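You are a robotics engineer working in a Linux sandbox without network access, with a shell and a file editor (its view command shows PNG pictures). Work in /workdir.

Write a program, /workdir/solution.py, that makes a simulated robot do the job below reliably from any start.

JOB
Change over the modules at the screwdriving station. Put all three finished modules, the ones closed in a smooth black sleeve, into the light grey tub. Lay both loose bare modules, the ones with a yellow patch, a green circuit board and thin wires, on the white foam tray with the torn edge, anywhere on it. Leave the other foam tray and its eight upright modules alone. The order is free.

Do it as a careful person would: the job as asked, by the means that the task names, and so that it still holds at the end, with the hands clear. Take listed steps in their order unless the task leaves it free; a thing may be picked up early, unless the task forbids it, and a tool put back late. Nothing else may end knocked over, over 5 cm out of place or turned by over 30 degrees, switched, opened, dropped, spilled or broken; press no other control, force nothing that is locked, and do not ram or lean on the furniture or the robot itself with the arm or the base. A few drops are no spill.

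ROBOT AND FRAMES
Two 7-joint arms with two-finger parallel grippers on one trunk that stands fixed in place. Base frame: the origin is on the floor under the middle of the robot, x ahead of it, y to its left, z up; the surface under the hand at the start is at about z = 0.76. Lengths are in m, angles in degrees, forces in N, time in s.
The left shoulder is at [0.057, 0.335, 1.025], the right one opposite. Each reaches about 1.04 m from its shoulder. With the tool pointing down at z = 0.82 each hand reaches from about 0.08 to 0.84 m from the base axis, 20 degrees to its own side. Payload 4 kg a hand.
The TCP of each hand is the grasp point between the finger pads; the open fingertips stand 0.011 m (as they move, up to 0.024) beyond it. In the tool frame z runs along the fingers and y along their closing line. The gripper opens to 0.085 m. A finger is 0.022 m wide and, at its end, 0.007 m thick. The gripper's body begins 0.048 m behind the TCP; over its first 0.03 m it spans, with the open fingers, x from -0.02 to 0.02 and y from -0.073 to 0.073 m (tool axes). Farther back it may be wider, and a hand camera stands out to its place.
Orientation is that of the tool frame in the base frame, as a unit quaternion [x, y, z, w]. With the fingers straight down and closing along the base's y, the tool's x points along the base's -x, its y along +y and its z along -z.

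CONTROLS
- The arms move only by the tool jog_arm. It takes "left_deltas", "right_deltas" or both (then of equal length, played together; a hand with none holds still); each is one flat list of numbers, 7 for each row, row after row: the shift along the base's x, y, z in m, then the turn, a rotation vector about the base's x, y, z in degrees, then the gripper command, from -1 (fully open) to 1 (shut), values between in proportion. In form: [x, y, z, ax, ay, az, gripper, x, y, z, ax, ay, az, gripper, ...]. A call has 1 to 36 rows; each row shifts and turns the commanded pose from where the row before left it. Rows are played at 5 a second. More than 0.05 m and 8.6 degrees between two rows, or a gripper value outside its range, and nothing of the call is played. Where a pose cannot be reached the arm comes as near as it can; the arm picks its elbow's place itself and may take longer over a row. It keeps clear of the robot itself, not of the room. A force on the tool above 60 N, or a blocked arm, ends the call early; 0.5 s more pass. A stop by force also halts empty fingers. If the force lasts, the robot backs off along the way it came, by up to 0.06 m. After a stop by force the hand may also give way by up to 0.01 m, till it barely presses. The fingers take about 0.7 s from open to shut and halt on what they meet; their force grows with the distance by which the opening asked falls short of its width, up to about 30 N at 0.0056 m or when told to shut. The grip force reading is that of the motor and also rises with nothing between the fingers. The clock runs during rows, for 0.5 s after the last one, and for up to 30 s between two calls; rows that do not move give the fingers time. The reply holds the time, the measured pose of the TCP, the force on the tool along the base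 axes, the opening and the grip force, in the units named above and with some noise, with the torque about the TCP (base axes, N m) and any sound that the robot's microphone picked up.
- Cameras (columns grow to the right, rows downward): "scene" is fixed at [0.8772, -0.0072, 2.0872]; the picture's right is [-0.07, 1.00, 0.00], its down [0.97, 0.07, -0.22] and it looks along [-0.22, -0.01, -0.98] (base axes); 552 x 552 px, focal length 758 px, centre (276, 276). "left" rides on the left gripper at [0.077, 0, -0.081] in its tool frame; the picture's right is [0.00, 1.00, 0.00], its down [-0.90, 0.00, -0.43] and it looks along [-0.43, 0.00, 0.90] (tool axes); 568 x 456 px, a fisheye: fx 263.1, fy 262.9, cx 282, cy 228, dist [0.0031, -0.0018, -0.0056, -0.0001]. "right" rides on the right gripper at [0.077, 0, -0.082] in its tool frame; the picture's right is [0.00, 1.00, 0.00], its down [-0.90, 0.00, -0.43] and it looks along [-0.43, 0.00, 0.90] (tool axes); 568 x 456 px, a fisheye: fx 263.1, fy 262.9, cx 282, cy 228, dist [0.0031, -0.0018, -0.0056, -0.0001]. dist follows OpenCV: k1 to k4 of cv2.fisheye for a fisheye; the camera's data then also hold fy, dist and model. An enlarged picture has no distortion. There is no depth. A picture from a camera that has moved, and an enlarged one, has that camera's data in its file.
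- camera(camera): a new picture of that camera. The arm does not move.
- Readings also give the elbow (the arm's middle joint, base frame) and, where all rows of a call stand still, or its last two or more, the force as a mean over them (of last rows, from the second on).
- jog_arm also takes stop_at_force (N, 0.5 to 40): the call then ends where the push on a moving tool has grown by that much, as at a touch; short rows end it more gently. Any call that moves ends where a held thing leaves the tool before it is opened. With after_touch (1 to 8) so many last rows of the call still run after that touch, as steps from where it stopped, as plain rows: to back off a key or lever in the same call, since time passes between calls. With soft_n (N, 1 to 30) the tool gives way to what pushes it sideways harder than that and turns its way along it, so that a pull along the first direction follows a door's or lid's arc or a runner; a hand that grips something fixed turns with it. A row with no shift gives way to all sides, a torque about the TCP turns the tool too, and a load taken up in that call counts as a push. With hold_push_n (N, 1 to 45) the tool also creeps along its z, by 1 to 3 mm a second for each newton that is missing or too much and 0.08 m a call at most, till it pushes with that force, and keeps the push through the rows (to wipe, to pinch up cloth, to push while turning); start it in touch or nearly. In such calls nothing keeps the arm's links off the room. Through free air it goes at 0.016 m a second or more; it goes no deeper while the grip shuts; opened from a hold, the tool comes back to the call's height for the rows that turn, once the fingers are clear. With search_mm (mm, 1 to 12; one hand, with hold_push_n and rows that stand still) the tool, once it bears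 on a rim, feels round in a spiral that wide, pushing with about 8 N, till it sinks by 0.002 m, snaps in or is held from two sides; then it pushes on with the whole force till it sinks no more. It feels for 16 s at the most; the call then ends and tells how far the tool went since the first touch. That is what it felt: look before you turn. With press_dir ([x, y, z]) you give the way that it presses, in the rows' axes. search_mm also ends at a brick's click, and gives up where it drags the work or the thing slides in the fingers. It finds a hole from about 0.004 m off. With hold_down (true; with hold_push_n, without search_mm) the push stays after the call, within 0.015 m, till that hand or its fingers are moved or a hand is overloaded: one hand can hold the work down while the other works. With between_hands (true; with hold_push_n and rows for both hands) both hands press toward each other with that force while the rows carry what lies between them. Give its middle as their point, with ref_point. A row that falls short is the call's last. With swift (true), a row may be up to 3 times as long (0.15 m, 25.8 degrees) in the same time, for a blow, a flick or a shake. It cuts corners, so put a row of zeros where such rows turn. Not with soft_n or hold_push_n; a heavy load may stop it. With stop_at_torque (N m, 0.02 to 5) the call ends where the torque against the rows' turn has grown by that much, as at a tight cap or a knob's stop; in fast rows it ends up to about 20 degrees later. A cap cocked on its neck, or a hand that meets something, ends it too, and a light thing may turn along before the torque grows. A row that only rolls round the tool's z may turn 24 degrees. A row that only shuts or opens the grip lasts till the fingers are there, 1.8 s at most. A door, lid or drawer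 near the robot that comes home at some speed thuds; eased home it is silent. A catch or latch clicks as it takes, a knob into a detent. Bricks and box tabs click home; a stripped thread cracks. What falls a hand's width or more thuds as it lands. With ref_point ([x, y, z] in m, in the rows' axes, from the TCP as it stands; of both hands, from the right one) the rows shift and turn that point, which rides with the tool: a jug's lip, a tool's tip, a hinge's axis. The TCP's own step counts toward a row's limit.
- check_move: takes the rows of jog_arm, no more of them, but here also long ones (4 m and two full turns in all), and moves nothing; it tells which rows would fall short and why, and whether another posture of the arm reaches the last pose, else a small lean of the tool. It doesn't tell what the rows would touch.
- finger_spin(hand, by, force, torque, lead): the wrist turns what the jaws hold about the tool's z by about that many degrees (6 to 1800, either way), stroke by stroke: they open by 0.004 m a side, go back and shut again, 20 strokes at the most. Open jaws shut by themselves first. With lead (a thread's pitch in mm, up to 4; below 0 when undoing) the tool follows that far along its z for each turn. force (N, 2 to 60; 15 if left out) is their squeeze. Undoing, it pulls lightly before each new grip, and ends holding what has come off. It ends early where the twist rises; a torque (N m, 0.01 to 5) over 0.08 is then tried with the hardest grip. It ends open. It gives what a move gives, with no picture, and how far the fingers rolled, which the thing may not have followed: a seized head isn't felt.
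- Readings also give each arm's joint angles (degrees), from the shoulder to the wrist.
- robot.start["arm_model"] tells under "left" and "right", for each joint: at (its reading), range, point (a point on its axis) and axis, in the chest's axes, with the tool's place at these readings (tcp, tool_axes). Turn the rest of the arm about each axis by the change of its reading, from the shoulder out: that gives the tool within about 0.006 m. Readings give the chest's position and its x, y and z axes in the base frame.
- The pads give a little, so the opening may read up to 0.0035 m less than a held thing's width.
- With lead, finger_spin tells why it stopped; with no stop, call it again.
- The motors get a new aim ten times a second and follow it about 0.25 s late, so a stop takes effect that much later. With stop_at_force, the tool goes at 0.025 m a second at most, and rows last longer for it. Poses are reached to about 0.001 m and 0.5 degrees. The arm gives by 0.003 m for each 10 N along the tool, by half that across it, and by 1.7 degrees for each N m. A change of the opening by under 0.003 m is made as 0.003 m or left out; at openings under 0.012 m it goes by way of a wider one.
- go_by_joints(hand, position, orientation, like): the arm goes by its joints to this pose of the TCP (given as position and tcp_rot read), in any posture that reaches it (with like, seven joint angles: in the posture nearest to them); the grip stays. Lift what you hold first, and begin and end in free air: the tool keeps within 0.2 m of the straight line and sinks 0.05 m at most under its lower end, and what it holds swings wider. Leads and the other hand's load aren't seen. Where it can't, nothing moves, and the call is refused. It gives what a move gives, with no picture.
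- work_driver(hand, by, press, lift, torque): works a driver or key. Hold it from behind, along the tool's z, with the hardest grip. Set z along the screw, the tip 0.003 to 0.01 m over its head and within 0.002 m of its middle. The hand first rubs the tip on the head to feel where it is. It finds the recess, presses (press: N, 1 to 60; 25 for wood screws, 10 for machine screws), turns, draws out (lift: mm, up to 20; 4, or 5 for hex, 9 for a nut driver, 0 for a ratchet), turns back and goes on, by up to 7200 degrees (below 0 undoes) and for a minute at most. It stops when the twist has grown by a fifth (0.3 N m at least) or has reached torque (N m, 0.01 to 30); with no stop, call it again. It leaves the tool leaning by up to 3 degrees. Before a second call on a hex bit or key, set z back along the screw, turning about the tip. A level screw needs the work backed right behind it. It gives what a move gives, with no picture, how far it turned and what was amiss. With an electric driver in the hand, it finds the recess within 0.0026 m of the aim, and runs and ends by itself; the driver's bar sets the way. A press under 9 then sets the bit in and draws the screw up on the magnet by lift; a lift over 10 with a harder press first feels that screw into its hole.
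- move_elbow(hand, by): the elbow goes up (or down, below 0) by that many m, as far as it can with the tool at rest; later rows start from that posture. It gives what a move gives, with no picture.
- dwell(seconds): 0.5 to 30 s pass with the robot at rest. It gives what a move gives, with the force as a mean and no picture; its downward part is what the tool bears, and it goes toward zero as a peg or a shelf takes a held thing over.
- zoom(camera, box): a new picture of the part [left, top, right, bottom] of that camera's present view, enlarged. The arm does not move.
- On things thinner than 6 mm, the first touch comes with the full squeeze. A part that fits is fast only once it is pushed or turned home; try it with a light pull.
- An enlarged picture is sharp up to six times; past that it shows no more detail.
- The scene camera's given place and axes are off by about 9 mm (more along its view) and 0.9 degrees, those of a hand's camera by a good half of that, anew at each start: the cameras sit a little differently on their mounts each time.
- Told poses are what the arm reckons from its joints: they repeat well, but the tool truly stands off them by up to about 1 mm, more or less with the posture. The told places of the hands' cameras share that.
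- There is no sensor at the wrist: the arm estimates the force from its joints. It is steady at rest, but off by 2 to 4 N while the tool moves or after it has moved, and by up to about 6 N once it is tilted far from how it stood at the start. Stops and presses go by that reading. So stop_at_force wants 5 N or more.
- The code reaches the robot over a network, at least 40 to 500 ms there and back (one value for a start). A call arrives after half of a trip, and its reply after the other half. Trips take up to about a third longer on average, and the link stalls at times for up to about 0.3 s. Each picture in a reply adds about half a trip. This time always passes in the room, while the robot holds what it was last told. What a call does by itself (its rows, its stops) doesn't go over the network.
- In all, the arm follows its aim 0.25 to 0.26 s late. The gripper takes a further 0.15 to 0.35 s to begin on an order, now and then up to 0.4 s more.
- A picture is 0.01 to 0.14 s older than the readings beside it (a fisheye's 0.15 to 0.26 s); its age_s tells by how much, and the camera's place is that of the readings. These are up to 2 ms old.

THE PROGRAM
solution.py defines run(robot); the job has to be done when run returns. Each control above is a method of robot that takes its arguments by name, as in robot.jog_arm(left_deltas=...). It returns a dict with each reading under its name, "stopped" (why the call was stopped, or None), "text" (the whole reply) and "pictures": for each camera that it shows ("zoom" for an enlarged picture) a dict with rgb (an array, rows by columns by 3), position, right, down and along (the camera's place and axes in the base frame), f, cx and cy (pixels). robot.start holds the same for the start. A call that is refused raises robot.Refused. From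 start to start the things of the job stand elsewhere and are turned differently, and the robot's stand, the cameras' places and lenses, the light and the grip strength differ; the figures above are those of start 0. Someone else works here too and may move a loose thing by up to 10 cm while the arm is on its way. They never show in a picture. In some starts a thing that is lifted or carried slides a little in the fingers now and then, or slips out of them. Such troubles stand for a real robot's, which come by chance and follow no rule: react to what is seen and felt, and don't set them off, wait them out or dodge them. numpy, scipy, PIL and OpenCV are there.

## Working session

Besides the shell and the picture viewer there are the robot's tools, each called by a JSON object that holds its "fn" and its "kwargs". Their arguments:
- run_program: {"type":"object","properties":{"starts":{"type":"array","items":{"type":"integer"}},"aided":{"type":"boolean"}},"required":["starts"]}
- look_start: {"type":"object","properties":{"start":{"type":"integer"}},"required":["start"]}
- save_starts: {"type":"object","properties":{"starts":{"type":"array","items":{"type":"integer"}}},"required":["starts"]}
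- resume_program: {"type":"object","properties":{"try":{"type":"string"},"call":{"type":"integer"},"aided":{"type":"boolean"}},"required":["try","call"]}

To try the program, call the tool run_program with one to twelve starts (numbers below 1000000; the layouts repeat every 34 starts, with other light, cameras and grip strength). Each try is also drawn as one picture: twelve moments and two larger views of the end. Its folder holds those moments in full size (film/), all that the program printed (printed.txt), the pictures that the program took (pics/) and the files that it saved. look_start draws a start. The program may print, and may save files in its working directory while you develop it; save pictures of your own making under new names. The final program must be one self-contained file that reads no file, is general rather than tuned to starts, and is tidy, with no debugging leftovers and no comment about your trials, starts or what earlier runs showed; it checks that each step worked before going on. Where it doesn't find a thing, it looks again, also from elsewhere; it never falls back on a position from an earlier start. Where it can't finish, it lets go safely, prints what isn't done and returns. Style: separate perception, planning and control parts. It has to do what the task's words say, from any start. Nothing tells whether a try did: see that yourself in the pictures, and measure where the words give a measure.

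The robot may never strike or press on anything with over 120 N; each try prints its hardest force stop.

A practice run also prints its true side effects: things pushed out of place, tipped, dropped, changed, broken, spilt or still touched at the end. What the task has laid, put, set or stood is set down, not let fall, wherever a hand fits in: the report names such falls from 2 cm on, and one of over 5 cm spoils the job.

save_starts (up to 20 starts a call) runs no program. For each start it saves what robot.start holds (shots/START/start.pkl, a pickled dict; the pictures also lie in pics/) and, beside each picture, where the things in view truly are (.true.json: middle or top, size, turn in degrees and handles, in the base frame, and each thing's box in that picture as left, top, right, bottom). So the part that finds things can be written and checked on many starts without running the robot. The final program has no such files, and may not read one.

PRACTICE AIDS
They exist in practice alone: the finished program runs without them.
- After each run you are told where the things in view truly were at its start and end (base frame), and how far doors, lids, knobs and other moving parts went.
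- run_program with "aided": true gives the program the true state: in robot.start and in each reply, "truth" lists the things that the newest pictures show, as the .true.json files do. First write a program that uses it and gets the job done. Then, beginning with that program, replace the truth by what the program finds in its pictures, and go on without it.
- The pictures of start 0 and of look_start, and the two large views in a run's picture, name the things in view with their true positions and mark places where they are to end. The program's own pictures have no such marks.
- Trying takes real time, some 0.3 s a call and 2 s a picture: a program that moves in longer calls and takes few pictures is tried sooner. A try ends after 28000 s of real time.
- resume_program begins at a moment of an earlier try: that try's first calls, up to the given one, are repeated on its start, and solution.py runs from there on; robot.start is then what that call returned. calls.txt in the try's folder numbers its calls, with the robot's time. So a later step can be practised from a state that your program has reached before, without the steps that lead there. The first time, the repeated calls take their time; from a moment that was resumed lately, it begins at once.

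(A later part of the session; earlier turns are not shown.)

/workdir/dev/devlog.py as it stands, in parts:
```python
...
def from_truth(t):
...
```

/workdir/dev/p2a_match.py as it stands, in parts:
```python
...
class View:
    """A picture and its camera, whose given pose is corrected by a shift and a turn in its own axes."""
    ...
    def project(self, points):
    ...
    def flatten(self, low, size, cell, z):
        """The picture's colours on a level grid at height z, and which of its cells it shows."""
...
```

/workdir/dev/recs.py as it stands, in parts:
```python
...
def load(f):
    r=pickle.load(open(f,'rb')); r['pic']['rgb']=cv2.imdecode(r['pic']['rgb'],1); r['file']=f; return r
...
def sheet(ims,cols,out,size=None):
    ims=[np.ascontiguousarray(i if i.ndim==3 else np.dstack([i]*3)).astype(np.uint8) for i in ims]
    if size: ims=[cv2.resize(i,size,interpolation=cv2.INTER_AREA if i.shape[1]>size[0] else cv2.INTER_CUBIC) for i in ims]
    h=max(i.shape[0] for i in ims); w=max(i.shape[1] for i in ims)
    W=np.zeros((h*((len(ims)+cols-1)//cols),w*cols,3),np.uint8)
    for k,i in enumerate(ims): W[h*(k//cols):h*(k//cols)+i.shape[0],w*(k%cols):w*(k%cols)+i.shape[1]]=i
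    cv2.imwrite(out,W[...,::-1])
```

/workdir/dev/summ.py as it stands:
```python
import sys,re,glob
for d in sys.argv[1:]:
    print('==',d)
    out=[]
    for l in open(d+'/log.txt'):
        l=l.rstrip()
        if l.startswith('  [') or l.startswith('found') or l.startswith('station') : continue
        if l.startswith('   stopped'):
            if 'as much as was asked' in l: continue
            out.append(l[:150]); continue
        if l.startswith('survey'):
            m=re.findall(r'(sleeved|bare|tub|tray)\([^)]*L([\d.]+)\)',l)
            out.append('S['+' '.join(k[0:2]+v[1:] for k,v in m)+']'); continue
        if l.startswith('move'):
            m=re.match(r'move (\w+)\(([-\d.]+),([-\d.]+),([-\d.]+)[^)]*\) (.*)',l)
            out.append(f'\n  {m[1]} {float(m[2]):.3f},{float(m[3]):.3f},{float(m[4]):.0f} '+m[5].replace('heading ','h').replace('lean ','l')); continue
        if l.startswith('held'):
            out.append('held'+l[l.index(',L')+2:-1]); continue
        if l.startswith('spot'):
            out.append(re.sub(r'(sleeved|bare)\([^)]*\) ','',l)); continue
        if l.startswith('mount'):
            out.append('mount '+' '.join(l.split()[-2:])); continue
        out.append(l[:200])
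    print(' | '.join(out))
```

{"fn": "run_program", "kwargs": {"starts": [14,15,16,17,18,19], "aided": true}}

```text
start 14: the program ran to its end; ended at 371 s after 121 calls; force stops 0; side effects: none; picture: runs/010_start14/film.png
truly, at the start (base frame, m): finished module middle [0.842, -0.184, 0.783], turned -89.0 degrees; pass tub middle [0.807, 0.076, 0.777], turned -89.0 degrees; finished module middle [0.906, -0.139, 0.783], turned -89.0 degrees; sleeved module middle [0.535, -0.102, 0.769], turned 179.0 degrees; electronics module middle [0.493, -0.033, 0.769], turned 173.0 degrees; torn foam tray top [0.855, -0.15, 0.774], turned -92.0 degrees; electronics module middle [0.616, -0.044, 0.769], turned 107.0 degrees; screwdriver direction switch middle [0.616, -0.415, 0.8], slid to -0.004 (shut -0.004, open 0.004); screwdriver trigger middle [0.665, -0.378, 0.803], turned to -0.0 degrees (shut 0.0, open 3.0); auto-feed screwdriver middle [0.705, -0.326, 0.782], turned -139.0 degrees; clear screw tube middle [0.726, -0.372, 0.823]
truly, at the end (base frame, m): finished module middle [0.788, 0.055, 0.773], turned -89.0 degrees; pass tub middle [0.807, 0.079, 0.777], turned -89.0 degrees; finished module middle [0.828, 0.056, 0.773], turned -89.0 degrees; sleeved module middle [0.805, 0.115, 0.773], turned 177.0 degrees; electronics module middle [0.856, -0.129, 0.783], turned 178.0 degrees; torn foam tray top [0.856, -0.15, 0.774], turned -92.0 degrees; electronics module middle [0.827, -0.181, 0.783], turned -3.0 degrees; screwdriver direction switch middle [0.616, -0.415, 0.8], slid to -0.004 (shut -0.004, open 0.004); screwdriver trigger middle [0.665, -0.378, 0.803], turned to -0.0 degrees (shut 0.0, open 3.0); auto-feed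 screwdriver middle [0.705, -0.326, 0.782], turned -139.0 degrees; clear screw tube middle [0.726, -0.372, 0.823]
truly, parts that move: screwdriver direction switch slides from -4 (shut) to 4 (open) mm: -4 at the start, -4 to -4 on the way, -4 at the end; screwdriver trigger turns from 0 (shut) to 3 (open) degrees: -0 at the start, -0 to -0 on the way, -0 at the end; separator door turns from 0 (shut) to 110 (open) degrees: 0 at the start, 0 to 0 on the way, 0 at the end; manual feed button slides from 0 (shut) to 2 (open) mm: -0 at the start, -0 to -0 on the way, -0 at the end; change bit button slides from 0 (shut) to 2 (open) mm: -0 at the start, -0 to -0 on the way, -0 at the end
Done: three modules in the tub, two on the tray.
cpu 137

start 15: the program ran to its end; ended at 335 s after 122 calls; force stops 0; side effects: none; picture: runs/010_start15/film.png
truly, at the start (base frame, m): finished module middle [0.83, -0.124, 0.783], turned -88.0 degrees; pass tub middle [0.788, 0.135, 0.777], turned -88.0 degrees; finished module middle [0.892, -0.078, 0.783], turned -88.0 degrees; sleeved module middle [0.596, -0.07, 0.769], turned -72.0 degrees; electronics module middle [0.524, 0.016, 0.769], turned -176.0 degrees; torn foam tray top [0.842, -0.09, 0.774], turned -91.0 degrees; electronics module middle [0.704, -0.039, 0.769], turned -155.0 degrees; screwdriver direction switch middle [0.609, -0.361, 0.8], slid to -0.004 (shut -0.004, open 0.004); screwdriver trigger middle [0.657, -0.322, 0.803], turned to -0.0 degrees (shut 0.0, open 3.0); clear screw tube middle [0.718, -0.315, 0.823]; auto-feed screwdriver middle [0.696, -0.27, 0.782], turned -138.0 degrees; separator door middle [0.832, -0.291, 0.974], turned to 0.0 degrees (shut 0.0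, open 110.0); screwdriver hose bundle middle [0.739, -0.43, 0.767]; tape strip middle [0.735, 0.06, 0.76], turned -88.0 degrees
truly, at the end (base frame, m): finished module middle [0.772, 0.111, 0.773], turned -84.0 degrees; pass tub middle [0.788, 0.136, 0.777], turned -88.0 degrees; finished module middle [0.81, 0.114, 0.773], turned -88.0 degrees; sleeved module middle [0.791, 0.174, 0.773], turned -1.0 degrees; electronics module middle [0.83, -0.068, 0.783], turned 179.0 degrees; torn foam tray top [0.842, -0.09, 0.774], turned -91.0 degrees; electronics module middle [0.84, -0.123, 0.783], turned -180.0 degrees; screwdriver direction switch middle [0.609, -0.361, 0.8], slid to -0.004 (shut -0.004, open 0.004); screwdriver trigger middle [0.657, -0.322, 0.803], turned to -0.0 degrees (shut 0.0, open 3.0); auto-feed screwdriver middle [0.696, -0.27, 0.782], turned -138.0 degrees; clear screw tube middle [0.718, -0.315, 0.823]; screwdriver hose bundle middle [0.739, -0.43, 0.767]
truly, parts that move: screwdriver direction switch slides from -4 (shut) to 4 (open) mm: -4 at the start, -4 to -4 on the way, -4 at the end; screwdriver trigger turns from 0 (shut) to 3 (open) degrees: -0 at the start, -0 to -0 on the way, -0 at the end; separator door turns from 0 (shut) to 110 (open) degrees: 0 at the start, 0 to 0 on the way, 0 at the end; manual feed button slides from 0 (shut) to 2 (open) mm: -0 at the start, -0 to -0 on the way, -0 at the end; change bit button slides from 0 (shut) to 2 (open) mm: -0 at the start, -0 to -0 on the way, -0 at the end
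Done: three modules in the tub, two on the tray.
cpu 133

start 16: the program ran to its end; ended at 337 s after 125 calls; force stops 0; side effects: none; picture: runs/010_start16/film.png
truly, at the start (base frame, m): finished module middle [0.82, -0.176, 0.783], turned -93.0 degrees; pass tub middle [0.803, 0.086, 0.777], turned -93.0 degrees; finished module middle [0.887, -0.135, 0.783], turned -93.0 degrees; sleeved module middle [0.622, -0.145, 0.769], turned -63.0 degrees; electronics module middle [0.534, 0.027, 0.769], turned 44.0 degrees; torn foam tray top [0.836, -0.142, 0.774], turned -96.0 degrees; electronics module middle [0.684, -0.062, 0.769], turned 176.0 degrees; screwdriver direction switch middle [0.579, -0.391, 0.8], slid to -0.004 (shut -0.004, open 0.004); screwdriver trigger middle [0.63, -0.357, 0.803], turned to -0.0 degrees (shut 0.0, open 3.0); clear screw tube middle [0.691, -0.355, 0.823]; vibration dial middle [0.796, -0.409, 1.068], turned to -0.0 degrees (shut -110.0, open 110.0); auto-feed screwdriver middle [0.674, -0.308, 0.782], turned -143.0 degrees; separator door middle [0.808, -0.342, 0.974], turned to 0.0 degrees (shut 0.0, open 110.0); feeder power switch middle [0.767, -0.478, 1.075], turned to 24.0 degrees (shut -24.0, open 24.0); screwdriver hose bundle middle [0.702, -0.472, 0.767]; screw feeder middle [0.899, -0.459, 0.91], turned -176.0 degrees
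truly, at the end (base frame, m): finished module middle [0.784, 0.066, 0.773], turned -91.0 degrees; pass tub middle [0.802, 0.087, 0.777], turned -93.0 degrees; finished module middle [0.823, 0.063, 0.773], turned -93.0 degrees; sleeved module middle [0.81, 0.124, 0.773], turned -7.0 degrees; electronics module middle [0.834, -0.121, 0.783], turned -6.0 degrees; torn foam tray top [0.836, -0.142, 0.774], turned -96.0 degrees; electronics module middle [0.843, -0.175, 0.783], turned 174.0 degrees; screwdriver direction switch middle [0.579, -0.391, 0.8], slid to -0.004 (shut -0.004, open 0.004); screwdriver trigger middle [0.63, -0.357, 0.803], turned to -0.0 degrees (shut 0.0, open 3.0); clear screw tube middle [0.691, -0.355, 0.823]; auto-feed screwdriver middle [0.674, -0.308, 0.782], turned -143.0 degrees; screwdriver hose bundle middle [0.702, -0.472, 0.767]
truly, parts that move: screwdriver direction switch slides from -4 (shut) to 4 (open) mm: -4 at the start, -4 to -4 on the way, -4 at the end; screwdriver trigger turns from 0 (shut) to 3 (open) degrees: -0 at the start, -0 to -0 on the way, -0 at the end; vibration dial turns from -110 (shut) to 110 (open) degrees: -0 at the start, -0 to -0 on the way, -0 at the end; separator door turns from 0 (shut) to 110 (open) degrees: 0 at the start, 0 to 0 on the way, 0 at the end; feeder power switch turns from -24 (shut) to 24 (open) degrees: 24 at the start, 24 to 24 on the way, 24 at the end; manual feed button slides from 0 (shut) to 2 (open) mm: -0 at the start, -0 to -0 on the way, -0 at the end; change bit button slides from 0 (shut) to 2 (open) mm: -0 at the start, -0 to -0 on the way, -0 at the end
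Done: three modules in the tub, two on the tray.
cpu 135

start 17: the program ran to its end; ended at 455 s after 160 calls; force stops 0; side effects: none; picture: runs/010_start17/film.png
truly, at the start (base frame, m): finished module middle [0.771, -0.156, 0.783], turned -93.0 degrees; pass tub middle [0.753, 0.106, 0.777], turned -93.0 degrees; finished module middle [0.837, -0.115, 0.783], turned -93.0 degrees; sleeved module middle [0.638, -0.059, 0.769], turned 30.0 degrees; electronics module middle [0.595, 0.068, 0.769], turned 160.0 degrees; torn foam tray top [0.786, -0.123, 0.774], turned -96.0 degrees; electronics module middle [0.428, 0.027, 0.769], turned 145.0 degrees; screwdriver direction switch middle [0.53, -0.371, 0.8], slid to -0.004 (shut -0.004, open 0.004); screwdriver trigger middle [0.581, -0.338, 0.803], turned to -0.0 degrees (shut 0.0, open 3.0); vibration dial middle [0.746, -0.389, 1.068], turned to -0.0 degrees (shut -110.0, open 110.0); clear screw tube middle [0.642, -0.336, 0.823]; separator door middle [0.758, -0.322, 0.974], turned to 0.0 degrees (shut 0.0, open 110.0); auto-feed screwdriver middle [0.624, -0.288, 0.782], turned -143.0 degrees; feeder power switch middle [0.717, -0.459, 1.075], turned to 24.0 degrees (shut -24.0, open 24.0)
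truly, at the end (base frame, m): finished module middle [0.733, 0.084, 0.773], turned -93.0 degrees; pass tub middle [0.753, 0.107, 0.777], turned -93.0 degrees; finished module middle [0.773, 0.082, 0.773], turned -93.0 degrees; sleeved module middle [0.76, 0.145, 0.773], turned -6.0 degrees; electronics module middle [0.79, -0.101, 0.783], turned 174.0 degrees; torn foam tray top [0.786, -0.123, 0.774], turned -96.0 degrees; electronics module middle [0.805, -0.159, 0.783], turned 175.0 degrees; screwdriver direction switch middle [0.53, -0.371, 0.8], slid to -0.004 (shut -0.004, open 0.004); screwdriver trigger middle [0.581, -0.338, 0.803], turned to -0.0 degrees (shut 0.0, open 3.0); clear screw tube middle [0.642, -0.336, 0.823]; auto-feed screwdriver middle [0.624, -0.288, 0.782], turned -143.0 degrees; screwdriver hose bundle middle [0.652, -0.452, 0.767]; vibration dial middle [0.746, -0.389, 1.068], turned to -0.0 degrees (shut -110.0, open 110.0); separator door middle [0.758, -0.322, 0.974], turned to 0.0 degrees (shut 0.0, open 110.0)
truly, parts that move: screwdriver direction switch slides from -4 (shut) to 4 (open) mm: -4 at the start, -4 to -4 on the way, -4 at the end; screwdriver trigger turns from 0 (shut) to 3 (open) degrees: -0 at the start, -0 to -0 on the way, -0 at the end; vibration dial turns from -110 (shut) to 110 (open) degrees: -0 at the start, -0 to -0 on the way, -0 at the end; separator door turns from 0 (shut) to 110 (open) degrees: 0 at the start, 0 to 0 on the way, 0 at the end; feeder power switch turns from -24 (shut) to 24 (open) degrees: 24 at the start, 24 to 24 on the way, 24 at the end; manual feed button slides from 0 (shut) to 2 (open) mm: -0 at the start, -0 to -0 on the way, -0 at the end; change bit button slides from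 0 (shut) to 2 (open) mm: -0 at the start, -0 to -0 on the way, -0 at the end
Done: three modules in the tub, two on the tray.
cpu 166

start 18: the program ran to its end; ended at 357 s after 133 calls; force stops 0; side effects: none; picture: runs/010_start18/film.png
truly, at the start (base frame, m): finished module middle [0.826, -0.251, 0.783], turned -94.0 degrees; pass tub middle [0.812, 0.011, 0.777], turned -94.0 degrees; finished module middle [0.893, -0.211, 0.783], turned -94.0 degrees; sleeved module middle [0.71, -0.181, 0.769], turned 125.0 degrees; electronics module middle [0.519, -0.048, 0.769], turned -168.0 degrees; torn foam tray top [0.842, -0.218, 0.774], turned -97.0 degrees; electronics module middle [0.614, -0.133, 0.769], turned -135.0 degrees; screwdriver direction switch middle [0.581, -0.462, 0.8], slid to -0.004 (shut -0.004, open 0.004); screwdriver trigger middle [0.633, -0.429, 0.803], turned to -0.0 degrees (shut 0.0, open 3.0); clear screw tube middle [0.694, -0.429, 0.823]; auto-feed screwdriver middle [0.677, -0.381, 0.782], turned -144.0 degrees; vibration dial middle [0.798, -0.484, 1.068], turned to -0.0 degrees (shut -110.0, open 110.0); separator door middle [0.811, -0.417, 0.974], turned to 0.0 degrees (shut 0.0, open 110.0); tape strip middle [0.751, -0.058, 0.76], turned -94.0 degrees
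truly, at the end (base frame, m): finished module middle [0.792, -0.009, 0.773], turned -94.0 degrees; pass tub middle [0.812, 0.013, 0.777], turned -93.0 degrees; finished module middle [0.832, -0.012, 0.773], turned -92.0 degrees; sleeved module middle [0.812, 0.049, 0.773], turned 174.0 degrees; electronics module middle [0.844, -0.198, 0.783], turned 174.0 degrees; torn foam tray top [0.842, -0.218, 0.774], turned -97.0 degrees; electronics module middle [0.861, -0.253, 0.783], turned 173.0 degrees; screwdriver direction switch middle [0.581, -0.462, 0.8], slid to -0.004 (shut -0.004, open 0.004); screwdriver trigger middle [0.633, -0.429, 0.803], turned to -0.0 degrees (shut 0.0, open 3.0); auto-feed screwdriver middle [0.677, -0.381, 0.782], turned -144.0 degrees; clear screw tube middle [0.694, -0.429, 0.823]; screwdriver hose bundle middle [0.703, -0.545, 0.767]; vibration dial middle [0.798, -0.484, 1.068], turned to -0.0 degrees (shut -110.0, open 110.0)
truly, parts that move: screwdriver direction switch slides from -4 (shut) to 4 (open) mm: -4 at the start, -4 to -4 on the way, -4 at the end; screwdriver trigger turns from 0 (shut) to 3 (open) degrees: -0 at the start, -0 to -0 on the way, -0 at the end; vibration dial turns from -110 (shut) to 110 (open) degrees: -0 at the start, -0 to -0 on the way, -0 at the end; separator door turns from 0 (shut) to 110 (open) degrees: 0 at the start, 0 to 0 on the way, 0 at the end; manual feed button slides from 0 (shut) to 2 (open) mm: -0 at the start, -0 to -0 on the way, -0 at the end; change bit button slides from 0 (shut) to 2 (open) mm: -0 at the start, -0 to -0 on the way, -0 at the end
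Done: three modules in the tub, two on the tray.
cpu 147

start 19: the program ran to its end; ended at 361 s after 118 calls; force stops 0; side effects: none; picture: runs/010_start19/film.png
truly, at the start (base frame, m): finished module middle [0.811, -0.226, 0.783], turned -96.0 degrees; pass tub middle [0.806, 0.036, 0.777], turned -96.0 degrees; finished module middle [0.879, -0.189, 0.783], turned -96.0 degrees; sleeved module middle [0.623, -0.127, 0.769], turned -64.0 degrees; electronics module middle [0.698, 0.084, 0.769], turned -84.0 degrees; torn foam tray top [0.828, -0.194, 0.774], turned -99.0 degrees; electronics module middle [0.55, -0.061, 0.769], turned -21.0 degrees; screwdriver direction switch middle [0.559, -0.429, 0.8], slid to -0.004 (shut -0.004, open 0.004); screwdriver trigger middle [0.612, -0.398, 0.803], turned to -0.0 degrees (shut 0.0, open 3.0); clear screw tube middle [0.673, -0.399, 0.823]; auto-feed screwdriver middle [0.658, -0.351, 0.782], turned -146.0 degrees; separator door middle [0.79, -0.392, 0.974], turned to 0.0 degrees (shut 0.0, open 110.0); screwdriver hose bundle middle [0.677, -0.516, 0.767]; screw feeder middle [0.875, -0.514, 0.91], turned -179.0 degrees; torn foam tray middle [0.822, -0.194, 0.767], turned -99.0 degrees; screw hopper middle [0.929, -0.515, 1.03], turned -179.0 degrees
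truly, at the end (base frame, m): finished module middle [0.787, 0.016, 0.773], turned -95.0 degrees; pass tub middle [0.806, 0.037, 0.777], turned -96.0 degrees; finished module middle [0.825, 0.011, 0.773], turned -96.0 degrees; sleeved module middle [0.817, 0.074, 0.773], turned -10.0 degrees; electronics module middle [0.847, -0.231, 0.783], turned 171.0 degrees; torn foam tray top [0.828, -0.194, 0.774], turned -99.0 degrees; electronics module middle [0.829, -0.174, 0.783], turned -9.0 degrees; screwdriver direction switch middle [0.559, -0.429, 0.8], slid to -0.004 (shut -0.004, open 0.004); screwdriver trigger middle [0.612, -0.398, 0.803], turned to -0.0 degrees (shut 0.0, open 3.0); clear screw tube middle [0.673, -0.399, 0.823]; auto-feed screwdriver middle [0.658, -0.351, 0.782], turned -146.0 degrees; screwdriver hose bundle middle [0.677, -0.516, 0.767]; separator door middle [0.79, -0.392, 0.974], turned to 0.0 degrees (shut 0.0, open 110.0)
truly, parts that move: screwdriver direction switch slides from -4 (shut) to 4 (open) mm: -4 at the start, -4 to -4 on the way, -4 at the end; screwdriver trigger turns from 0 (shut) to 3 (open) degrees: -0 at the start, -0 to -0 on the way, -0 at the end; separator door turns from 0 (shut) to 110 (open) degrees: 0 at the start, 0 to 0 on the way, 0 at the end; manual feed button slides from 0 (shut) to 2 (open) mm: -0 at the start, -0 to -0 on the way, -0 at the end; change bit button slides from 0 (shut) to 2 (open) mm: -0 at the start, -0 to -0 on the way, -0 at the end
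Done: three modules in the tub, two on the tray.
cpu 147
```

```bash
cd /workdir && python dev/summ.py runs/010_start* | grep -v "^mount" | cut -c1-260 | grep -n "==\|FAIL\|stopped\|touch 0.00[2-9]\|touch 0.0[1-9]\|search"; python dev/summ.py runs/010_start* | grep "^mount"
```

```text
1:== runs/010_start14
7:== runs/010_start15
13:== runs/010_start16
19:== runs/010_start17
20:  sleeved 0.636,-0.060,30 left l24 h30 layout 0.9 t 39.4 | grip 0.0352 0.0354 | held0.48 | spot layout 0.1726 slid 0.0017 | touch 0.0054 True | held0.50 | spot layout 0.1731 slid 0.0025 | touch 0.0081 True | held0.50 | spot bench 0.0042 slid 0.0021 | touch 0.0
22:  sleeved 0.837,-0.111,-94 right l33 h-4 layout 1.6 t 196.4 | grip 0.0389 0.039 | held0.50 | spot layout 0.2779 slid 0.001 | touch 0.0039 True | S[sl.54 sl.45 sl.41 ba.43 ba.35 tu.69 tr.74] | 
24:  bare 0.615,0.059,161 left l39 h-19 tray 0.5 t 317.1 | grip 0.0352 0.0354 | held0.37 | spot tray 0.1192 slid 0.0004 | touch 0.0045 True | S[sl.41 sl.35 sl.34 ba.43 ba.40 tu.70 tr.73] | 
26:== runs/010_start18
28:  sleeved 0.891,-0.210,86 right l30 h-4 layout 1.4 t 105.1 | grip 0.0391 0.039 | held0.53 | spot layout 0.2175 slid 0.0002 | touch 0.0185 True | held0.53 | spot layout 0.2131 slid -0.0001 | touch 0.0009 True | S[sl.62 sl.61 sl.57 ba.52 ba.48 tu.76 tr.72] | 
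29:  sleeved 0.824,-0.250,85 right l30 h-5 layout 5.4 t 172.6 | grip 0.0391 0.039 | held0.59 | spot layout 0.2757 slid 0.0001 | touch 0.0034 True | S[sl.68 sl.65 sl.58 ba.51 ba.48 tu.76 tr.75] | 
32:== runs/010_start19
mount 0.834 0.0432 | mount 0.9024 0.0384 | scene gaps [[-0.003, 0.0073], [-0.0034, 0.0101]] | S[sl.77 sl.48 sl.42 ba.51 ba.48 tu.66 tr.61] | 
mount 0.8712 0.0388 | mount 0.9025 0.0544 | scene gaps [[-0.009, -0.0168], [-0.0072, -0.0144]] | S[sl.72 sl.70 sl.59 ba.52 ba.47 tu.67 tr.58] | 
mount 0.8895 0.0594 | mount 0.8439 0.0679 | scene gaps [[0.012, -0.0018], [0.0124, 0.0001]] | S[sl.74 sl.56 sl.44 ba.44 ba.44 tu.66 tr.62] | 
mount 0.9018 0.0542 | mount 0.8941 0.0352 | scene gaps [[-0.003, 0.0245], [-0.0031, 0.024]] | S[sl.54 sl.45 sl.33 ba.43 ba.35 tu.69 tr.68] | 
mount 0.9228 0.0661 | mount 0.9233 0.0648 | scene gaps [[-0.0046, -0.0072], [-0.0035, -0.0064]] | S[sl.71 sl.62 sl.52 ba.51 ba.48 tu.75 tr.63] | 
mount 0.8313 0.046 | mount 0.891 0.029 | scene gaps [[-0.0003, -0.0115], [-0.0005, -0.0133]] | S[sl.77 sl.62 sl.58 ba.54 ba.51 tu.83 tr.61] | 
```

```bash
cd /workdir && python dev/summ.py runs/010_start17 | cut -c1-420; head -c 1500 runs/010_start17/calls.txt; ls runs/010_start17 | head -20; grep -n "stop_at_force" runs/010_start17/calls.txt | cut -c1-200 | head
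```

```text
== runs/010_start17
mount 0.9018 0.0542 | mount 0.8941 0.0352 | scene gaps [[-0.003, 0.0245], [-0.0031, 0.024]] | S[sl.54 sl.45 sl.33 ba.43 ba.35 tu.69 tr.68] | 
  sleeved 0.636,-0.060,30 left l24 h30 layout 0.9 t 39.4 | grip 0.0352 0.0354 | held0.48 | spot layout 0.1726 slid 0.0017 | touch 0.0054 True | held0.50 | spot layout 0.1731 slid 0.0025 | touch 0.0081 True | held0.50 | spot bench 0.0042 slid 0.0021 | touch 0.0077 True | S[sl.62 sl.45 sl.32 ba.44 ba.35 tu.69 tr.68] | 
  sleeved 0.557,-0.007,-29 left l24 h-29 layout 0.2 t 130.3 | grip 0.0352 0.0354 | held0.54 | spot layout 0.1724 slid -0.0001 | touch 0.0008 True | S[sl.45 sl.39 sl.33 ba.43 ba.35 tu.69 tr.68] | 
  sleeved 0.837,-0.111,-94 right l33 h-4 layout 1.6 t 196.4 | grip 0.0389 0.039 | held0.50 | spot layout 0.2779 slid 0.001 | touch 0.0039 True | S[sl.54 sl.45 sl.41 ba.43 ba.35 tu.69 tr.74] | 
  sleeved 0.770,-0.151,-94 right l30 h-4 layout 4.0 t 256.5 | grip 0.0391 0.039 | held0.56 | spot layout 0.4066 slid 0.001 | touch 0.0002 True | S[sl.41 sl.35 sl.34 ba.44 ba.35 tu.70 tr.77] | 
  bare 0.615,0.059,161 left l39 h-19 tray 0.5 t 317.1 | grip 0.0352 0.0354 | held0.37 | spot tray 0.1192 slid 0.0004 | touch 0.0045 True | S[sl.41 sl.35 sl.34 ba.43 ba.40 tu.70 tr.73] | 
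  bare 0.449,0.015,145 right l24 h-35 tray 1.4 t 376.9 | grip 0.0352 0.0354 | held0.32 | spot tray 0.3463 slid 0.0 | touch -0.0 False | S[sl.41 sl.35 sl.33 ba.43 ba.38 tu.70 tr.70]
1 7.1 s jog_arm
2 14.2 s jog_arm
3 18.9 s jog_arm
4 19.2 s camera
5 19.8 s camera
6 26.8 s jog_arm
7 31.5 s jog_arm
8 31.8 s camera
9 32.4 s camera
10 39.4 s jog_arm
11 39.7 s zoom
12 42.2 s zoom
13 44.6 s zoom
14 47.2 s zoom
15 50.1 s zoom
16 55.6 s zoom
17 67.1 s jog_arm
18 67.4 s camera
19 71.0 s jog_arm
20 72.1 s jog_arm
21 73.3 s jog_arm
22 76.1 s jog_arm
23 78.3 s jog_arm
24 80.3 s jog_arm
25 83.5 s jog_arm
26 83.8 s camera
27 88.1 s jog_arm
28 89.3 s jog_arm
29 90.4 s jog_arm
30 94.0 s jog_arm
31 96.0 s jog_arm
32 97.6 s jog_arm
33 97.9 s camera
34 102.2 s jog_arm
35 103.3 s jog_arm
36 104.5 s jog_arm
37 107.1 s jog_arm
38 109.1 s jog_arm
39 112.9 s jog_arm
40 113.2 s camera
41 116.7 s jog_arm
42 117.8 s jog_arm
43 119.0 s jog_arm
44 121.8 s jog_arm
45 123.4 s jog_arm
46 125.3 s jog_arm
47 130.3 s jog_arm
48 130.6 s zoom
49 132.9 s zoom
50 135.5 s zoom
51 138.2 s zoom
52 143.1 s zoom
53 152.9 s jog_arm
54 153.1 s camera
55 156.4 s jog_arm
56 159.2 s jog_arm
57 161.5 s jog_arm
58 163.5 s jog_arm
59 166.5 s jog_arm
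60 166.7 s camera
61 171.4 s jog_arm
62 172.6 s jog_arm
63 173.8 s jog_arm
64 178.2 s jog_arm
65 179.8 s jog_arm
66 182.0 s jog_arm
67 184.1 s jog_arm
68 186.5 s jog_arm
69 189.5 s jog_arm
70 191.4 s jog_arm
71 196.4 s jog_arm
72 196.7 s zoom
73 199.0 s zoom
74 201.5 s zoom
75 204.1 s zoom
76 209.1 s zoom
77 219.0 s jog_arm
78 219.3 s camera
79 223.2 s jog_arm
80 224.3 s jog_arm
81 225.5 s jog_arm
82 227.7 s jog_arm
83 229.9 s jog_arm
84 231.7 s jog_arm
85 235calls.txt
film
film.png
log.txt
pics
printed.txt
rec_000.pkl
rec_001.pkl
rec_002.pkl
rec_003.pkl
rec_004.pkl
rec_005.pkl
rec_006.pkl
rec_007.pkl
rec_008.pkl
rec_009.pkl
rec_010.pkl
rec_011.pkl
rec_012.pkl
rec_013.pkl
```

```bash
cd /workdir && cat dev/recs.py dev/base.py; grep -v "scene$" runs/010_start17/log.txt | sed -n 14,45p | cut -c1-330
```

```text
import pickle,glob,cv2,numpy as np
def load(f):
    r=pickle.load(open(f,'rb')); r['pic']['rgb']=cv2.imdecode(r['pic']['rgb'],1); r['file']=f; return r
def recs(run,tags=None):
    for f in sorted(glob.glob(f'/workdir/runs/{run}/rec_*.pkl')):
        r=load(f)
        if tags is None or r['tag'] in tags: yield r
def sheet(ims,cols,out,size=None):
    ims=[np.ascontiguousarray(i if i.ndim==3 else np.dstack([i]*3)).astype(np.uint8) for i in ims]
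    if size: ims=[cv2.resize(i,size,interpolation=cv2.INTER_AREA if i.shape[1]>size[0] else cv2.INTER_CUBIC) for i in ims]
    h=max(i.shape[0] for i in ims); w=max(i.shape[1] for i in ims)
    W=np.zeros((h*((len(ims)+cols-1)//cols),w*cols,3),np.uint8)
    for k,i in enumerate(ims): W[h*(k//cols):h*(k//cols)+i.shape[0],w*(k%cols):w*(k%cols)+i.shape[1]]=i
    cv2.imwrite(out,W[...,::-1])
import sys,time,json,pickle; sys.path.insert(0,'/workdir/dev')
from recs import *
for _f in 'p1_head p2a_match p2b_find p3_plan p4_control p5_job'.split(): exec(open(f'/workdir/dev/{_f}.py').read())
exec(open('/workdir/dev/devlog.py').read().replace("open('log.txt', 'w')","sys.stdout"))
cv2.setNumThreads(1); np.set_printoptions(suppress=True,linewidth=200,precision=3)
def axes_of(p): return np.array([p['right'],p['down'],p['along']])
def start_of(s): return pickle.load(open(f'/workdir/shots/{s}/start.pkl','rb'))
def tool_of(s,hand,p):
    st=start_of(s); q=st['pictures'][hand]; R0=Rotation.from_quat(st[hand+'_tcp_rot']).as_matrix()
    A=axes_of(q)@R0; t=R0.T@(q['position']-st[hand+'_position'])
    R=Rotation.from_matrix(axes_of(p).T@A); return p['position']-R.apply(t),R
def side(view,t,cell=0.0005,half=0.045,mid=(0,0)):
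    low=t.to_base(mid)-half; n=int(2*half/cell)
    c,s=view.flatten(low,(n,n),cell,t.z+LEVELS[t.kind]); d=paint(view.shapes(t),low,(n,n),cell,ground_colour(t.z))
    o=c*(0.5+0.5*s[...,None]); o2=o.copy(); o2[cv2.Canny(np.uint8(d),20,40)>0]=(255,0,255)
    return np.hstack([o2,o])[::-1,::-1]
  [7] scene TRUTH [sleeved(0.7712,-0.1522,-93.0,z0.774,L0.00), tub(0.7530,0.1060,-93.0,z0.760,L0.00), sleeved(0.8372,-0.1112,-93.0,z0.774,L0.00), sleeved(0.6347,-0.0609,30.0,z0.760,L0.00), bare(0.6143,0.0610,160.0,z0.760,L0.00), tray(0.7844,-0.1238,-6.0,z0.760,L0.00), bare(0.4460,0.0144,145.0,z0.760,L0.00)]
found [bare(0.4491,0.0149,144.8,z0.760,L0.43), bare(0.6151,0.0591,161.0,z0.760,L0.35)]
  [8] scene TRUTH [sleeved(0.7712,-0.1522,-93.0,z0.774,L0.00), tub(0.7530,0.1060,-93.0,z0.760,L0.00), sleeved(0.8372,-0.1112,-93.0,z0.774,L0.00), sleeved(0.6347,-0.0609,30.0,z0.760,L0.00), bare(0.6143,0.0610,160.0,z0.760,L0.00), tray(0.7844,-0.1238,-6.0,z0.760,L0.00), bare(0.4460,0.0144,145.0,z0.760,L0.00)]
found [sleeved(0.7705,-0.1514,-94.1,z0.774,L0.45), sleeved(0.8366,-0.1111,-93.7,z0.774,L0.33), sleeved(0.6767,-0.2575,-51.9,z0.760,L0.17)]
  [9] scene TRUTH [sleeved(0.7712,-0.1522,-93.0,z0.774,L0.00), tub(0.7530,0.1060,-93.0,z0.760,L0.00), sleeved(0.8372,-0.1112,-93.0,z0.774,L0.00), sleeved(0.6347,-0.0609,30.0,z0.760,L0.00), bare(0.6143,0.0610,160.0,z0.760,L0.00), tray(0.7844,-0.1238,-6.0,z0.760,L0.00), bare(0.4460,0.0144,145.0,z0.760,L0.00)]
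found []
survey [sleeved(0.6362,-0.0597,30.4,z0.760,L0.54), sleeved(0.7705,-0.1514,-94.1,z0.774,L0.45), sleeved(0.8366,-0.1111,-93.7,z0.774,L0.33), bare(0.4491,0.0149,144.8,z0.760,L0.43), bare(0.6151,0.0591,161.0,z0.760,L0.35)] tub(0.7525,0.1046,87.4,z0.760,L0.69) tray(0.7839,-0.1255,-6.2,z0.760,L0.68)
move sleeved(0.6362,-0.0597,30.4,z0.760,L0.54) left lean 24 heading 30 layout 0.9 t 39.4
  [10] left TRUTH [sleeved(0.7712,-0.1522,-93.0,z0.774,L0.00), tub(0.7530,0.1060,-93.0,z0.760,L0.00), sleeved(0.8372,-0.1112,-93.0,z0.774,L0.00), sleeved(0.6347,-0.0609,30.0,z0.760,L0.00), bare(0.6143,0.0610,160.0,z0.760,L0.00), tray(0.7844,-0.1238,-6.0,z0.760,L0.00), bare(0.4460,0.0144,145.0,z0.760,L0.00)]
found [sleeved(0.6349,-0.0606,30.8,z0.760,L0.74)]
grip 0.0352 0.0354
  [11] left TRUTH [sleeved(0.7712,-0.1522,-93.0,z0.774,L0.00), tub(0.7530,0.1060,-93.0,z0.760,L0.00), sleeved(0.8372,-0.1112,-93.0,z0.774,L0.00), sleeved(0.6922,0.1322,-3.0,z0.800,L1.00), bare(0.6143,0.0610,160.0,z0.760,L0.00), tray(0.7844,-0.1238,-6.0,z0.760,L0.00), bare(0.4460,0.0144,145.0,z0.760,L0.00)]
held sleeved(0.6948,0.1321,-2.9,z0.805,L0.48)
found []
spot layout sleeved(0.7538,0.1311,-2.6,z0.764,L0.00) 0.1726 slid 0.0017
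   stopped: stopped in row 14 (left hand): the force on the tool changed by as much as was asked; the commanded pose now lies on the row's line, as far along as the tool got t 94.0
touch 0.0054 True
  [12] left TRUTH [sleeved(0.7712,-0.1522,-93.0,z0.774,L0.00), tub(0.7530,0.1060,-93.0,z0.760,L0.00), sleeved(0.8372,-0.1112,-93.0,z0.774,L0.00), sleeved(0.6912,0.1341,-2.0,z0.798,L4.00), bare(0.6143,0.0610,160.0,z0.760,L0.00), tray(0.7844,-0.1238,-6.0,z0.760,L0.00), bare(0.4460,0.0144,145.0,z0.760,L0.00)]
held sleeved(0.6947,0.1340,-2.1,z0.806,L0.50)
found []
spot layout sleeved(0.7538,0.1313,-2.4,z0.764,L0.00) 0.1731 slid 0.0025
   stopped: stopped in row 9 (left hand): the force on the tool changed by as much as was asked; the commanded pose now lies on the row's line, as far along as the tool got t 107.1
touch 0.0081 True
  [13] left TRUTH [sleeved(0.7712,-0.1522,-93.0,z0.774,L0.00), tub(0.7530,0.1060,-93.0,z0.760,L0.00), sleeved(0.8372,-0.1112,-93.0,z0.774,L0.00), sleeved(0.5027,0.0219,-30.0,z0.798,L3.00), bare(0.6143,0.0610,160.0,z0.760,L0.00), tray(0.7844,-0.1238,-6.0,z0.760,L0.00), bare(0.4460,0.0144,145.0,z0.760,L0.00)]
held sleeved(0.5052,0.0206,-30.4,z0.806,L0.50)
found [bare(0.6135,0.0611,160.4,z0.760,L0.38)]
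spot bench sleeved(0.5583,-0.0096,-30.0,z0.760,L0.00) 0.0042 slid 0.0021
   stopped: stopped in row 10 (left hand): the force on the tool changed by as much as was asked; the commanded pose now lies on the row's line, as far along as the tool got t 121.8
touch 0.0077 True
  [14] scene TRUTH [sleeved(0.7712,-0.1522,-93.0,z0.774,L0.00), tub(0.7530,0.1060,-93.0,z0.760,L0.00), sleeved(0.8372,-0.1112,-93.0,z0.774,L0.00), sleeved(0.5547,-0.0071,-30.0,z0.760,L0.00), bare(0.6143,0.0610,160.0,z0.760,L0.00), tray(0.7844,-0.1238,-6.0,z0.760,L0.00), bare(0.4460,0.0144,145.0,z0.760,L0.00)]
  [15] scene TRUTH [sleeved(0.7712,-0.1522,-93.0,z0.774,L0.00), tub(0.7530,0.1060,-93.0,z0.760,L0.00), sleeved(0.8372,-0.1112,-93.0,z0.774,L0.00), sleeved(0.5547,-0.0071,-30.0,z0.760,L0.00), bare(0.6143,0.0610,160.0,z0.760,L0.00), tray(0.7844,-0.1238,-6.0,z0.760,L0.00), bare(0.4460,0.0144,145.0,z0.760,L0.00)]
found [sleeved(0.5570,-0.0072,-29.4,z0.760,L0.62)]
```

```bash
cd /workdir && for r in 008_start4 008_start6 009_start13 010_start18; do echo == $r; grep -B7 -A3 "touch 0.0[1-9]\|FAILED 0.0[1-9]" runs/$r/log.txt | grep -v "scene$" | cut -c1-360; done
```

```text
== 008_start4
found [sleeved(0.7864,0.0994,174.7,z0.764,L0.56), sleeved(0.8058,0.0420,-89.6,z0.764,L0.57), sleeved(0.8064,0.0196,93.8,z0.764,L0.21), bare(0.7955,0.0983,175.0,z0.764,L0.17)]
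survey [sleeved(0.8058,0.0420,-89.6,z0.764,L0.57), sleeved(0.7864,0.0994,174.7,z0.764,L0.56), sleeved(0.8126,-0.1937,-89.7,z0.774,L0.55), bare(0.5145,0.0192,114.4,z0.760,L0.53), bare(0.5851,-0.0947,-165.9,z0.760,L0.52)] tub(0.7843,0.0610,89.9,z0.760,L0.84) tray(0.8252,-0.1669,-3.7,z0.760,L0.69)
move sleeved(0.8126,-0.1937,-89.7,z0.774,L0.55) right lean 30 heading 0 layout 3.7 t 202.8
  [30] right TRUTH [sleeved(0.8140,-0.1942,-90.0,z0.774,L0.00), tub(0.7840,0.0630,-90.0,z0.760,L0.00), sleeved(0.8060,0.0438,-90.0,z0.764,L0.00), sleeved(0.7868,0.1006,174.0,z0.764,L0.00), bare(0.5113,0.0203,114.0,z0.760,L0.00), tray(0.8264,-0.1649,-4.0,z0.760,L0.00), bare(0.5823,-0.0953,-165.0,z0.760,L0.00)]
found [sleeved(0.8136,-0.1943,-89.6,z0.774,L0.64), sleeved(0.8619,-0.1796,177.2,z0.774,L0.19)]
   stopped: stopped in row 4 (right hand): the force on the tool changed by as much as was asked; the commanded pose now lies on the row's line, as far along as the tool got t 234.0
PICK FAILED 0.0231
  [31] scene TRUTH [sleeved(0.8140,-0.1942,-90.0,z0.774,L0.00), tub(0.7840,0.0630,-90.0,z0.760,L0.00), sleeved(0.8060,0.0438,-90.0,z0.764,L0.00), sleeved(0.7868,0.1006,174.0,z0.764,L0.00), bare(0.5113,0.0203,114.0,z0.760,L0.00), tray(0.8264,-0.1649,-4.0,z0.760,L0.00), bare(0.5823,-0.0953,-165.0,z0.760,L0.00)]
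  [32] scene TRUTH [sleeved(0.8140,-0.1942,-90.0,z0.774,L0.00), tub(0.7840,0.0630,-90.0,z0.760,L0.00), sleeved(0.8060,0.0438,-90.0,z0.764,L0.00), sleeved(0.7868,0.1006,174.0,z0.764,L0.00), bare(0.5113,0.0203,114.0,z0.760,L0.00), tray(0.8264,-0.1649,-4.0,z0.760,L0.00), bare(0.5823,-0.0953,-165.0,z0.760,L0.00)]
found [sleeved(0.5768,-0.0984,-164.0,z0.760,L0.18), sleeved(0.6724,-0.3552,-141.3,z0.760,L0.20), bare(0.5852,-0.0949,-165.7,z0.760,L0.53)]
== 008_start6
found [sleeved(0.6143,-0.0760,-65.5,z0.760,L0.69)]
grip 0.0352 0.0354
  [11] left TRUTH [sleeved(0.8021,-0.1932,-91.0,z0.774,L0.00), tub(0.7770,0.0640,-91.0,z0.760,L0.00), sleeved(0.8671,-0.1502,-91.0,z0.774,L0.00), sleeved(0.7182,0.0921,-2.0,z0.806,L0.00), bare(0.5955,0.1567,97.0,z0.760,L0.00), tray(0.8154,-0.1639,-5.0,z0.760,L0.00), bare(0.5316,-0.0057,-113.0,z0.760,L0.00)]
held sleeved(0.7190,0.0914,-2.0,z0.806,L0.56)
found []
spot layout sleeved(0.7772,0.0894,-1.0,z0.764,L0.00) 0.1951 slid 0.0001
   stopped: stopped in row 6 (left hand): the force on the tool changed by as much as was asked; the commanded pose now lies on the row's line, as far along as the tool got t 81.6
touch 0.0219 True
  [12] left TRUTH [sleeved(0.8021,-0.1932,-91.0,z0.774,L0.00), tub(0.7770,0.0640,-91.0,z0.760,L0.00), sleeved(0.8671,-0.1502,-91.0,z0.774,L0.00), sleeved(0.7162,0.0911,-1.0,z0.804,L1.00), bare(0.5955,0.1567,97.0,z0.760,L0.00), tray(0.8154,-0.1639,-5.0,z0.760,L0.00), bare(0.5316,-0.0057,-113.0,z0.760,L0.00)]
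held sleeved(0.7165,0.0913,-1.4,z0.805,L0.53)
found []
== 009_start13
  [36] scene TRUTH [sleeved(0.7174,-0.0092,-96.0,z0.764,L0.00), tub(0.7380,0.0090,-96.0,z0.760,L0.00), sleeved(0.7564,-0.0142,-96.0,z0.764,L0.00), sleeved(0.7428,0.0454,171.0,z0.764,L0.00), bare(0.5755,0.2024,-176.0,z0.760,L0.00), tray(0.7584,-0.2238,-9.0,z0.760,L0.00), bare(0.5162,-0.1326,101.0,z0.760,L0.00)]
found [sleeved(0.7441,0.0456,170.7,z0.764,L0.57), sleeved(0.7183,-0.0094,-96.0,z0.764,L0.61), bare(0.7528,0.0440,170.5,z0.764,L0.16)]
survey [sleeved(0.7184,-0.0095,-95.8,z0.764,L0.62), sleeved(0.7570,-0.0142,-96.1,z0.764,L0.58), sleeved(0.7441,0.0456,170.7,z0.764,L0.57), bare(0.5159,-0.1319,100.1,z0.760,L0.51), bare(0.5770,0.2040,-176.8,z0.760,L0.42)] tub(0.7384,0.0083,83.3,z0.760,L0.76) tray(0.7571,-0.2263,-9.4,z0.760,L0.74)
move bare(0.5770,0.2040,-176.8,z0.760,L0.42) right lean 24 heading 3 tray 0.4 t 281.7
  [37] right TRUTH [sleeved(0.7174,-0.0092,-96.0,z0.764,L0.00), tub(0.7380,0.0090,-96.0,z0.760,L0.00), sleeved(0.7564,-0.0142,-96.0,z0.764,L0.00), sleeved(0.7428,0.0454,171.0,z0.764,L0.00), bare(0.5755,0.2024,-176.0,z0.760,L0.00), tray(0.7584,-0.2238,-9.0,z0.760,L0.00), bare(0.5162,-0.1326,101.0,z0.760,L0.00)]
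found [sleeved(0.5666,0.2009,-175.2,z0.760,L0.17), bare(0.5751,0.2019,-176.9,z0.760,L0.48)]
   stopped: stopped in row 5 (right hand): the force on the tool changed by as much as was asked; the commanded pose now lies on the row's line, as far along as the tool got t 315.3
PICK FAILED 0.031
  [38] scene TRUTH [sleeved(0.7174,-0.0092,-96.0,z0.764,L0.00), tub(0.7380,0.0090,-96.0,z0.760,L0.00), sleeved(0.7564,-0.0142,-96.0,z0.764,L0.00), sleeved(0.7428,0.0454,171.0,z0.764,L0.00), bare(0.5755,0.2024,-176.0,z0.760,L0.00), tray(0.7584,-0.2238,-9.0,z0.760,L0.00), bare(0.5162,-0.1326,101.0,z0.760,L0.00)]
  [39] scene TRUTH [sleeved(0.7174,-0.0092,-96.0,z0.764,L0.00), tub(0.7380,0.0090,-96.0,z0.760,L0.00), sleeved(0.7564,-0.0142,-96.0,z0.764,L0.00), sleeved(0.7428,0.0454,171.0,z0.764,L0.00), bare(0.5755,0.2024,-176.0,z0.760,L0.00), tray(0.7584,-0.2238,-9.0,z0.760,L0.00), bare(0.5162,-0.1326,101.0,z0.760,L0.00)]
found [bare(0.5159,-0.1319,100.2,z0.760,L0.51)]
== 010_start18
found [sleeved(0.8927,-0.2070,-93.6,z0.774,L0.57), sleeved(0.8471,-0.2315,81.1,z0.774,L0.16)]
grip 0.0391 0.039
  [18] right TRUTH [sleeved(0.8263,-0.2472,-94.0,z0.774,L0.00), tub(0.8120,0.0130,-94.0,z0.760,L0.00), sleeved(0.7723,-0.0022,-94.0,z0.805,L1.00), sleeved(0.8168,0.0485,172.0,z0.764,L0.00), bare(0.5391,-0.0437,-168.0,z0.760,L0.00), tray(0.8404,-0.2188,-7.0,z0.760,L0.00), bare(0.6296,-0.1174,-135.0,z0.760,L0.00)]
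held sleeved(0.7721,-0.0031,-93.6,z0.806,L0.53)
found [sleeved(0.8166,0.0482,172.6,z0.764,L0.55)]
spot layout sleeved(0.8314,-0.0079,-94.5,z0.764,L0.00) 0.2175 slid 0.0002
   stopped: stopped in row 7 (right hand): the force on the tool changed by as much as was asked; the commanded pose now lies on the row's line, as far along as the tool got t 149.4
touch 0.0185 True
  [19] right TRUTH [sleeved(0.8263,-0.2472,-94.0,z0.774,L0.00), tub(0.8120,0.0130,-94.0,z0.760,L0.00), sleeved(0.7713,-0.0032,-94.0,z0.805,L0.00), sleeved(0.8168,0.0485,172.0,z0.764,L0.00), bare(0.5391,-0.0437,-168.0,z0.760,L0.00), tray(0.8404,-0.2188,-7.0,z0.760,L0.00), bare(0.6296,-0.1174,-135.0,z0.760,L0.00)]
held sleeved(0.7704,-0.0041,-93.9,z0.806,L0.53)
found [sleeved(0.8163,0.0474,172.5,z0.764,L0.56)]
```

```bash
cd /workdir && cat > dev/v1.py <<'EOF'
exec(open('/workdir/dev/base.py').read())
ims=[]
for run in ['008_start3','008_start7','009_start12','010_start17','008_start5','007_start0']:
    fs=sorted(glob.glob(f'/workdir/runs/{run}/rec_*.pkl'))
    r=load(fs[-5]); v=View(r['pic'],np.zeros(6))
    tr=from_truth(r['truth']); tub=[t for t in tr if t.kind=='tub'][0]; tray=[t for t in tr if t.kind=='tray'][0]
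    print(run,r['pic']['rgb'].shape,r['args'])
    for t in (tub,tray):
        best=None
        for f in fs[-4:]:
            q=load(f); w=View(q['pic'],np.zeros(6)); p=w.project(np.array([*t.xy,0.77])); d=np.abs(p/w.rgb.shape[1::-1]-0.5).max()
            if best is None or d<best[0]: best=(d,w)
        c,s=best[1].flatten(t.xy-0.095,(380,380),0.0005,0.78); ims.append(c)
sheet(ims,4,'/workdir/dev/o.png')
EOF
python dev/v1.py
```

```text
008_start3 (552, 552, 3) {'camera': 'scene', 'box': [5, 40, 552, 552]}
008_start7 (552, 552, 3) {'camera': 'scene', 'box': [124, 113, 552, 552]}
009_start12 (552, 552, 3) {'camera': 'scene', 'box': [70, 43, 552, 552]}
010_start17 (552, 552, 3) {'camera': 'scene', 'box': [108, 51, 503, 433]}
008_start5 (552, 552, 3) {'camera': 'scene', 'box': [20, 54, 552, 552]}
007_start0 (552, 552, 3) {'camera': 'scene', 'box': [50, 121, 497, 552]}
```

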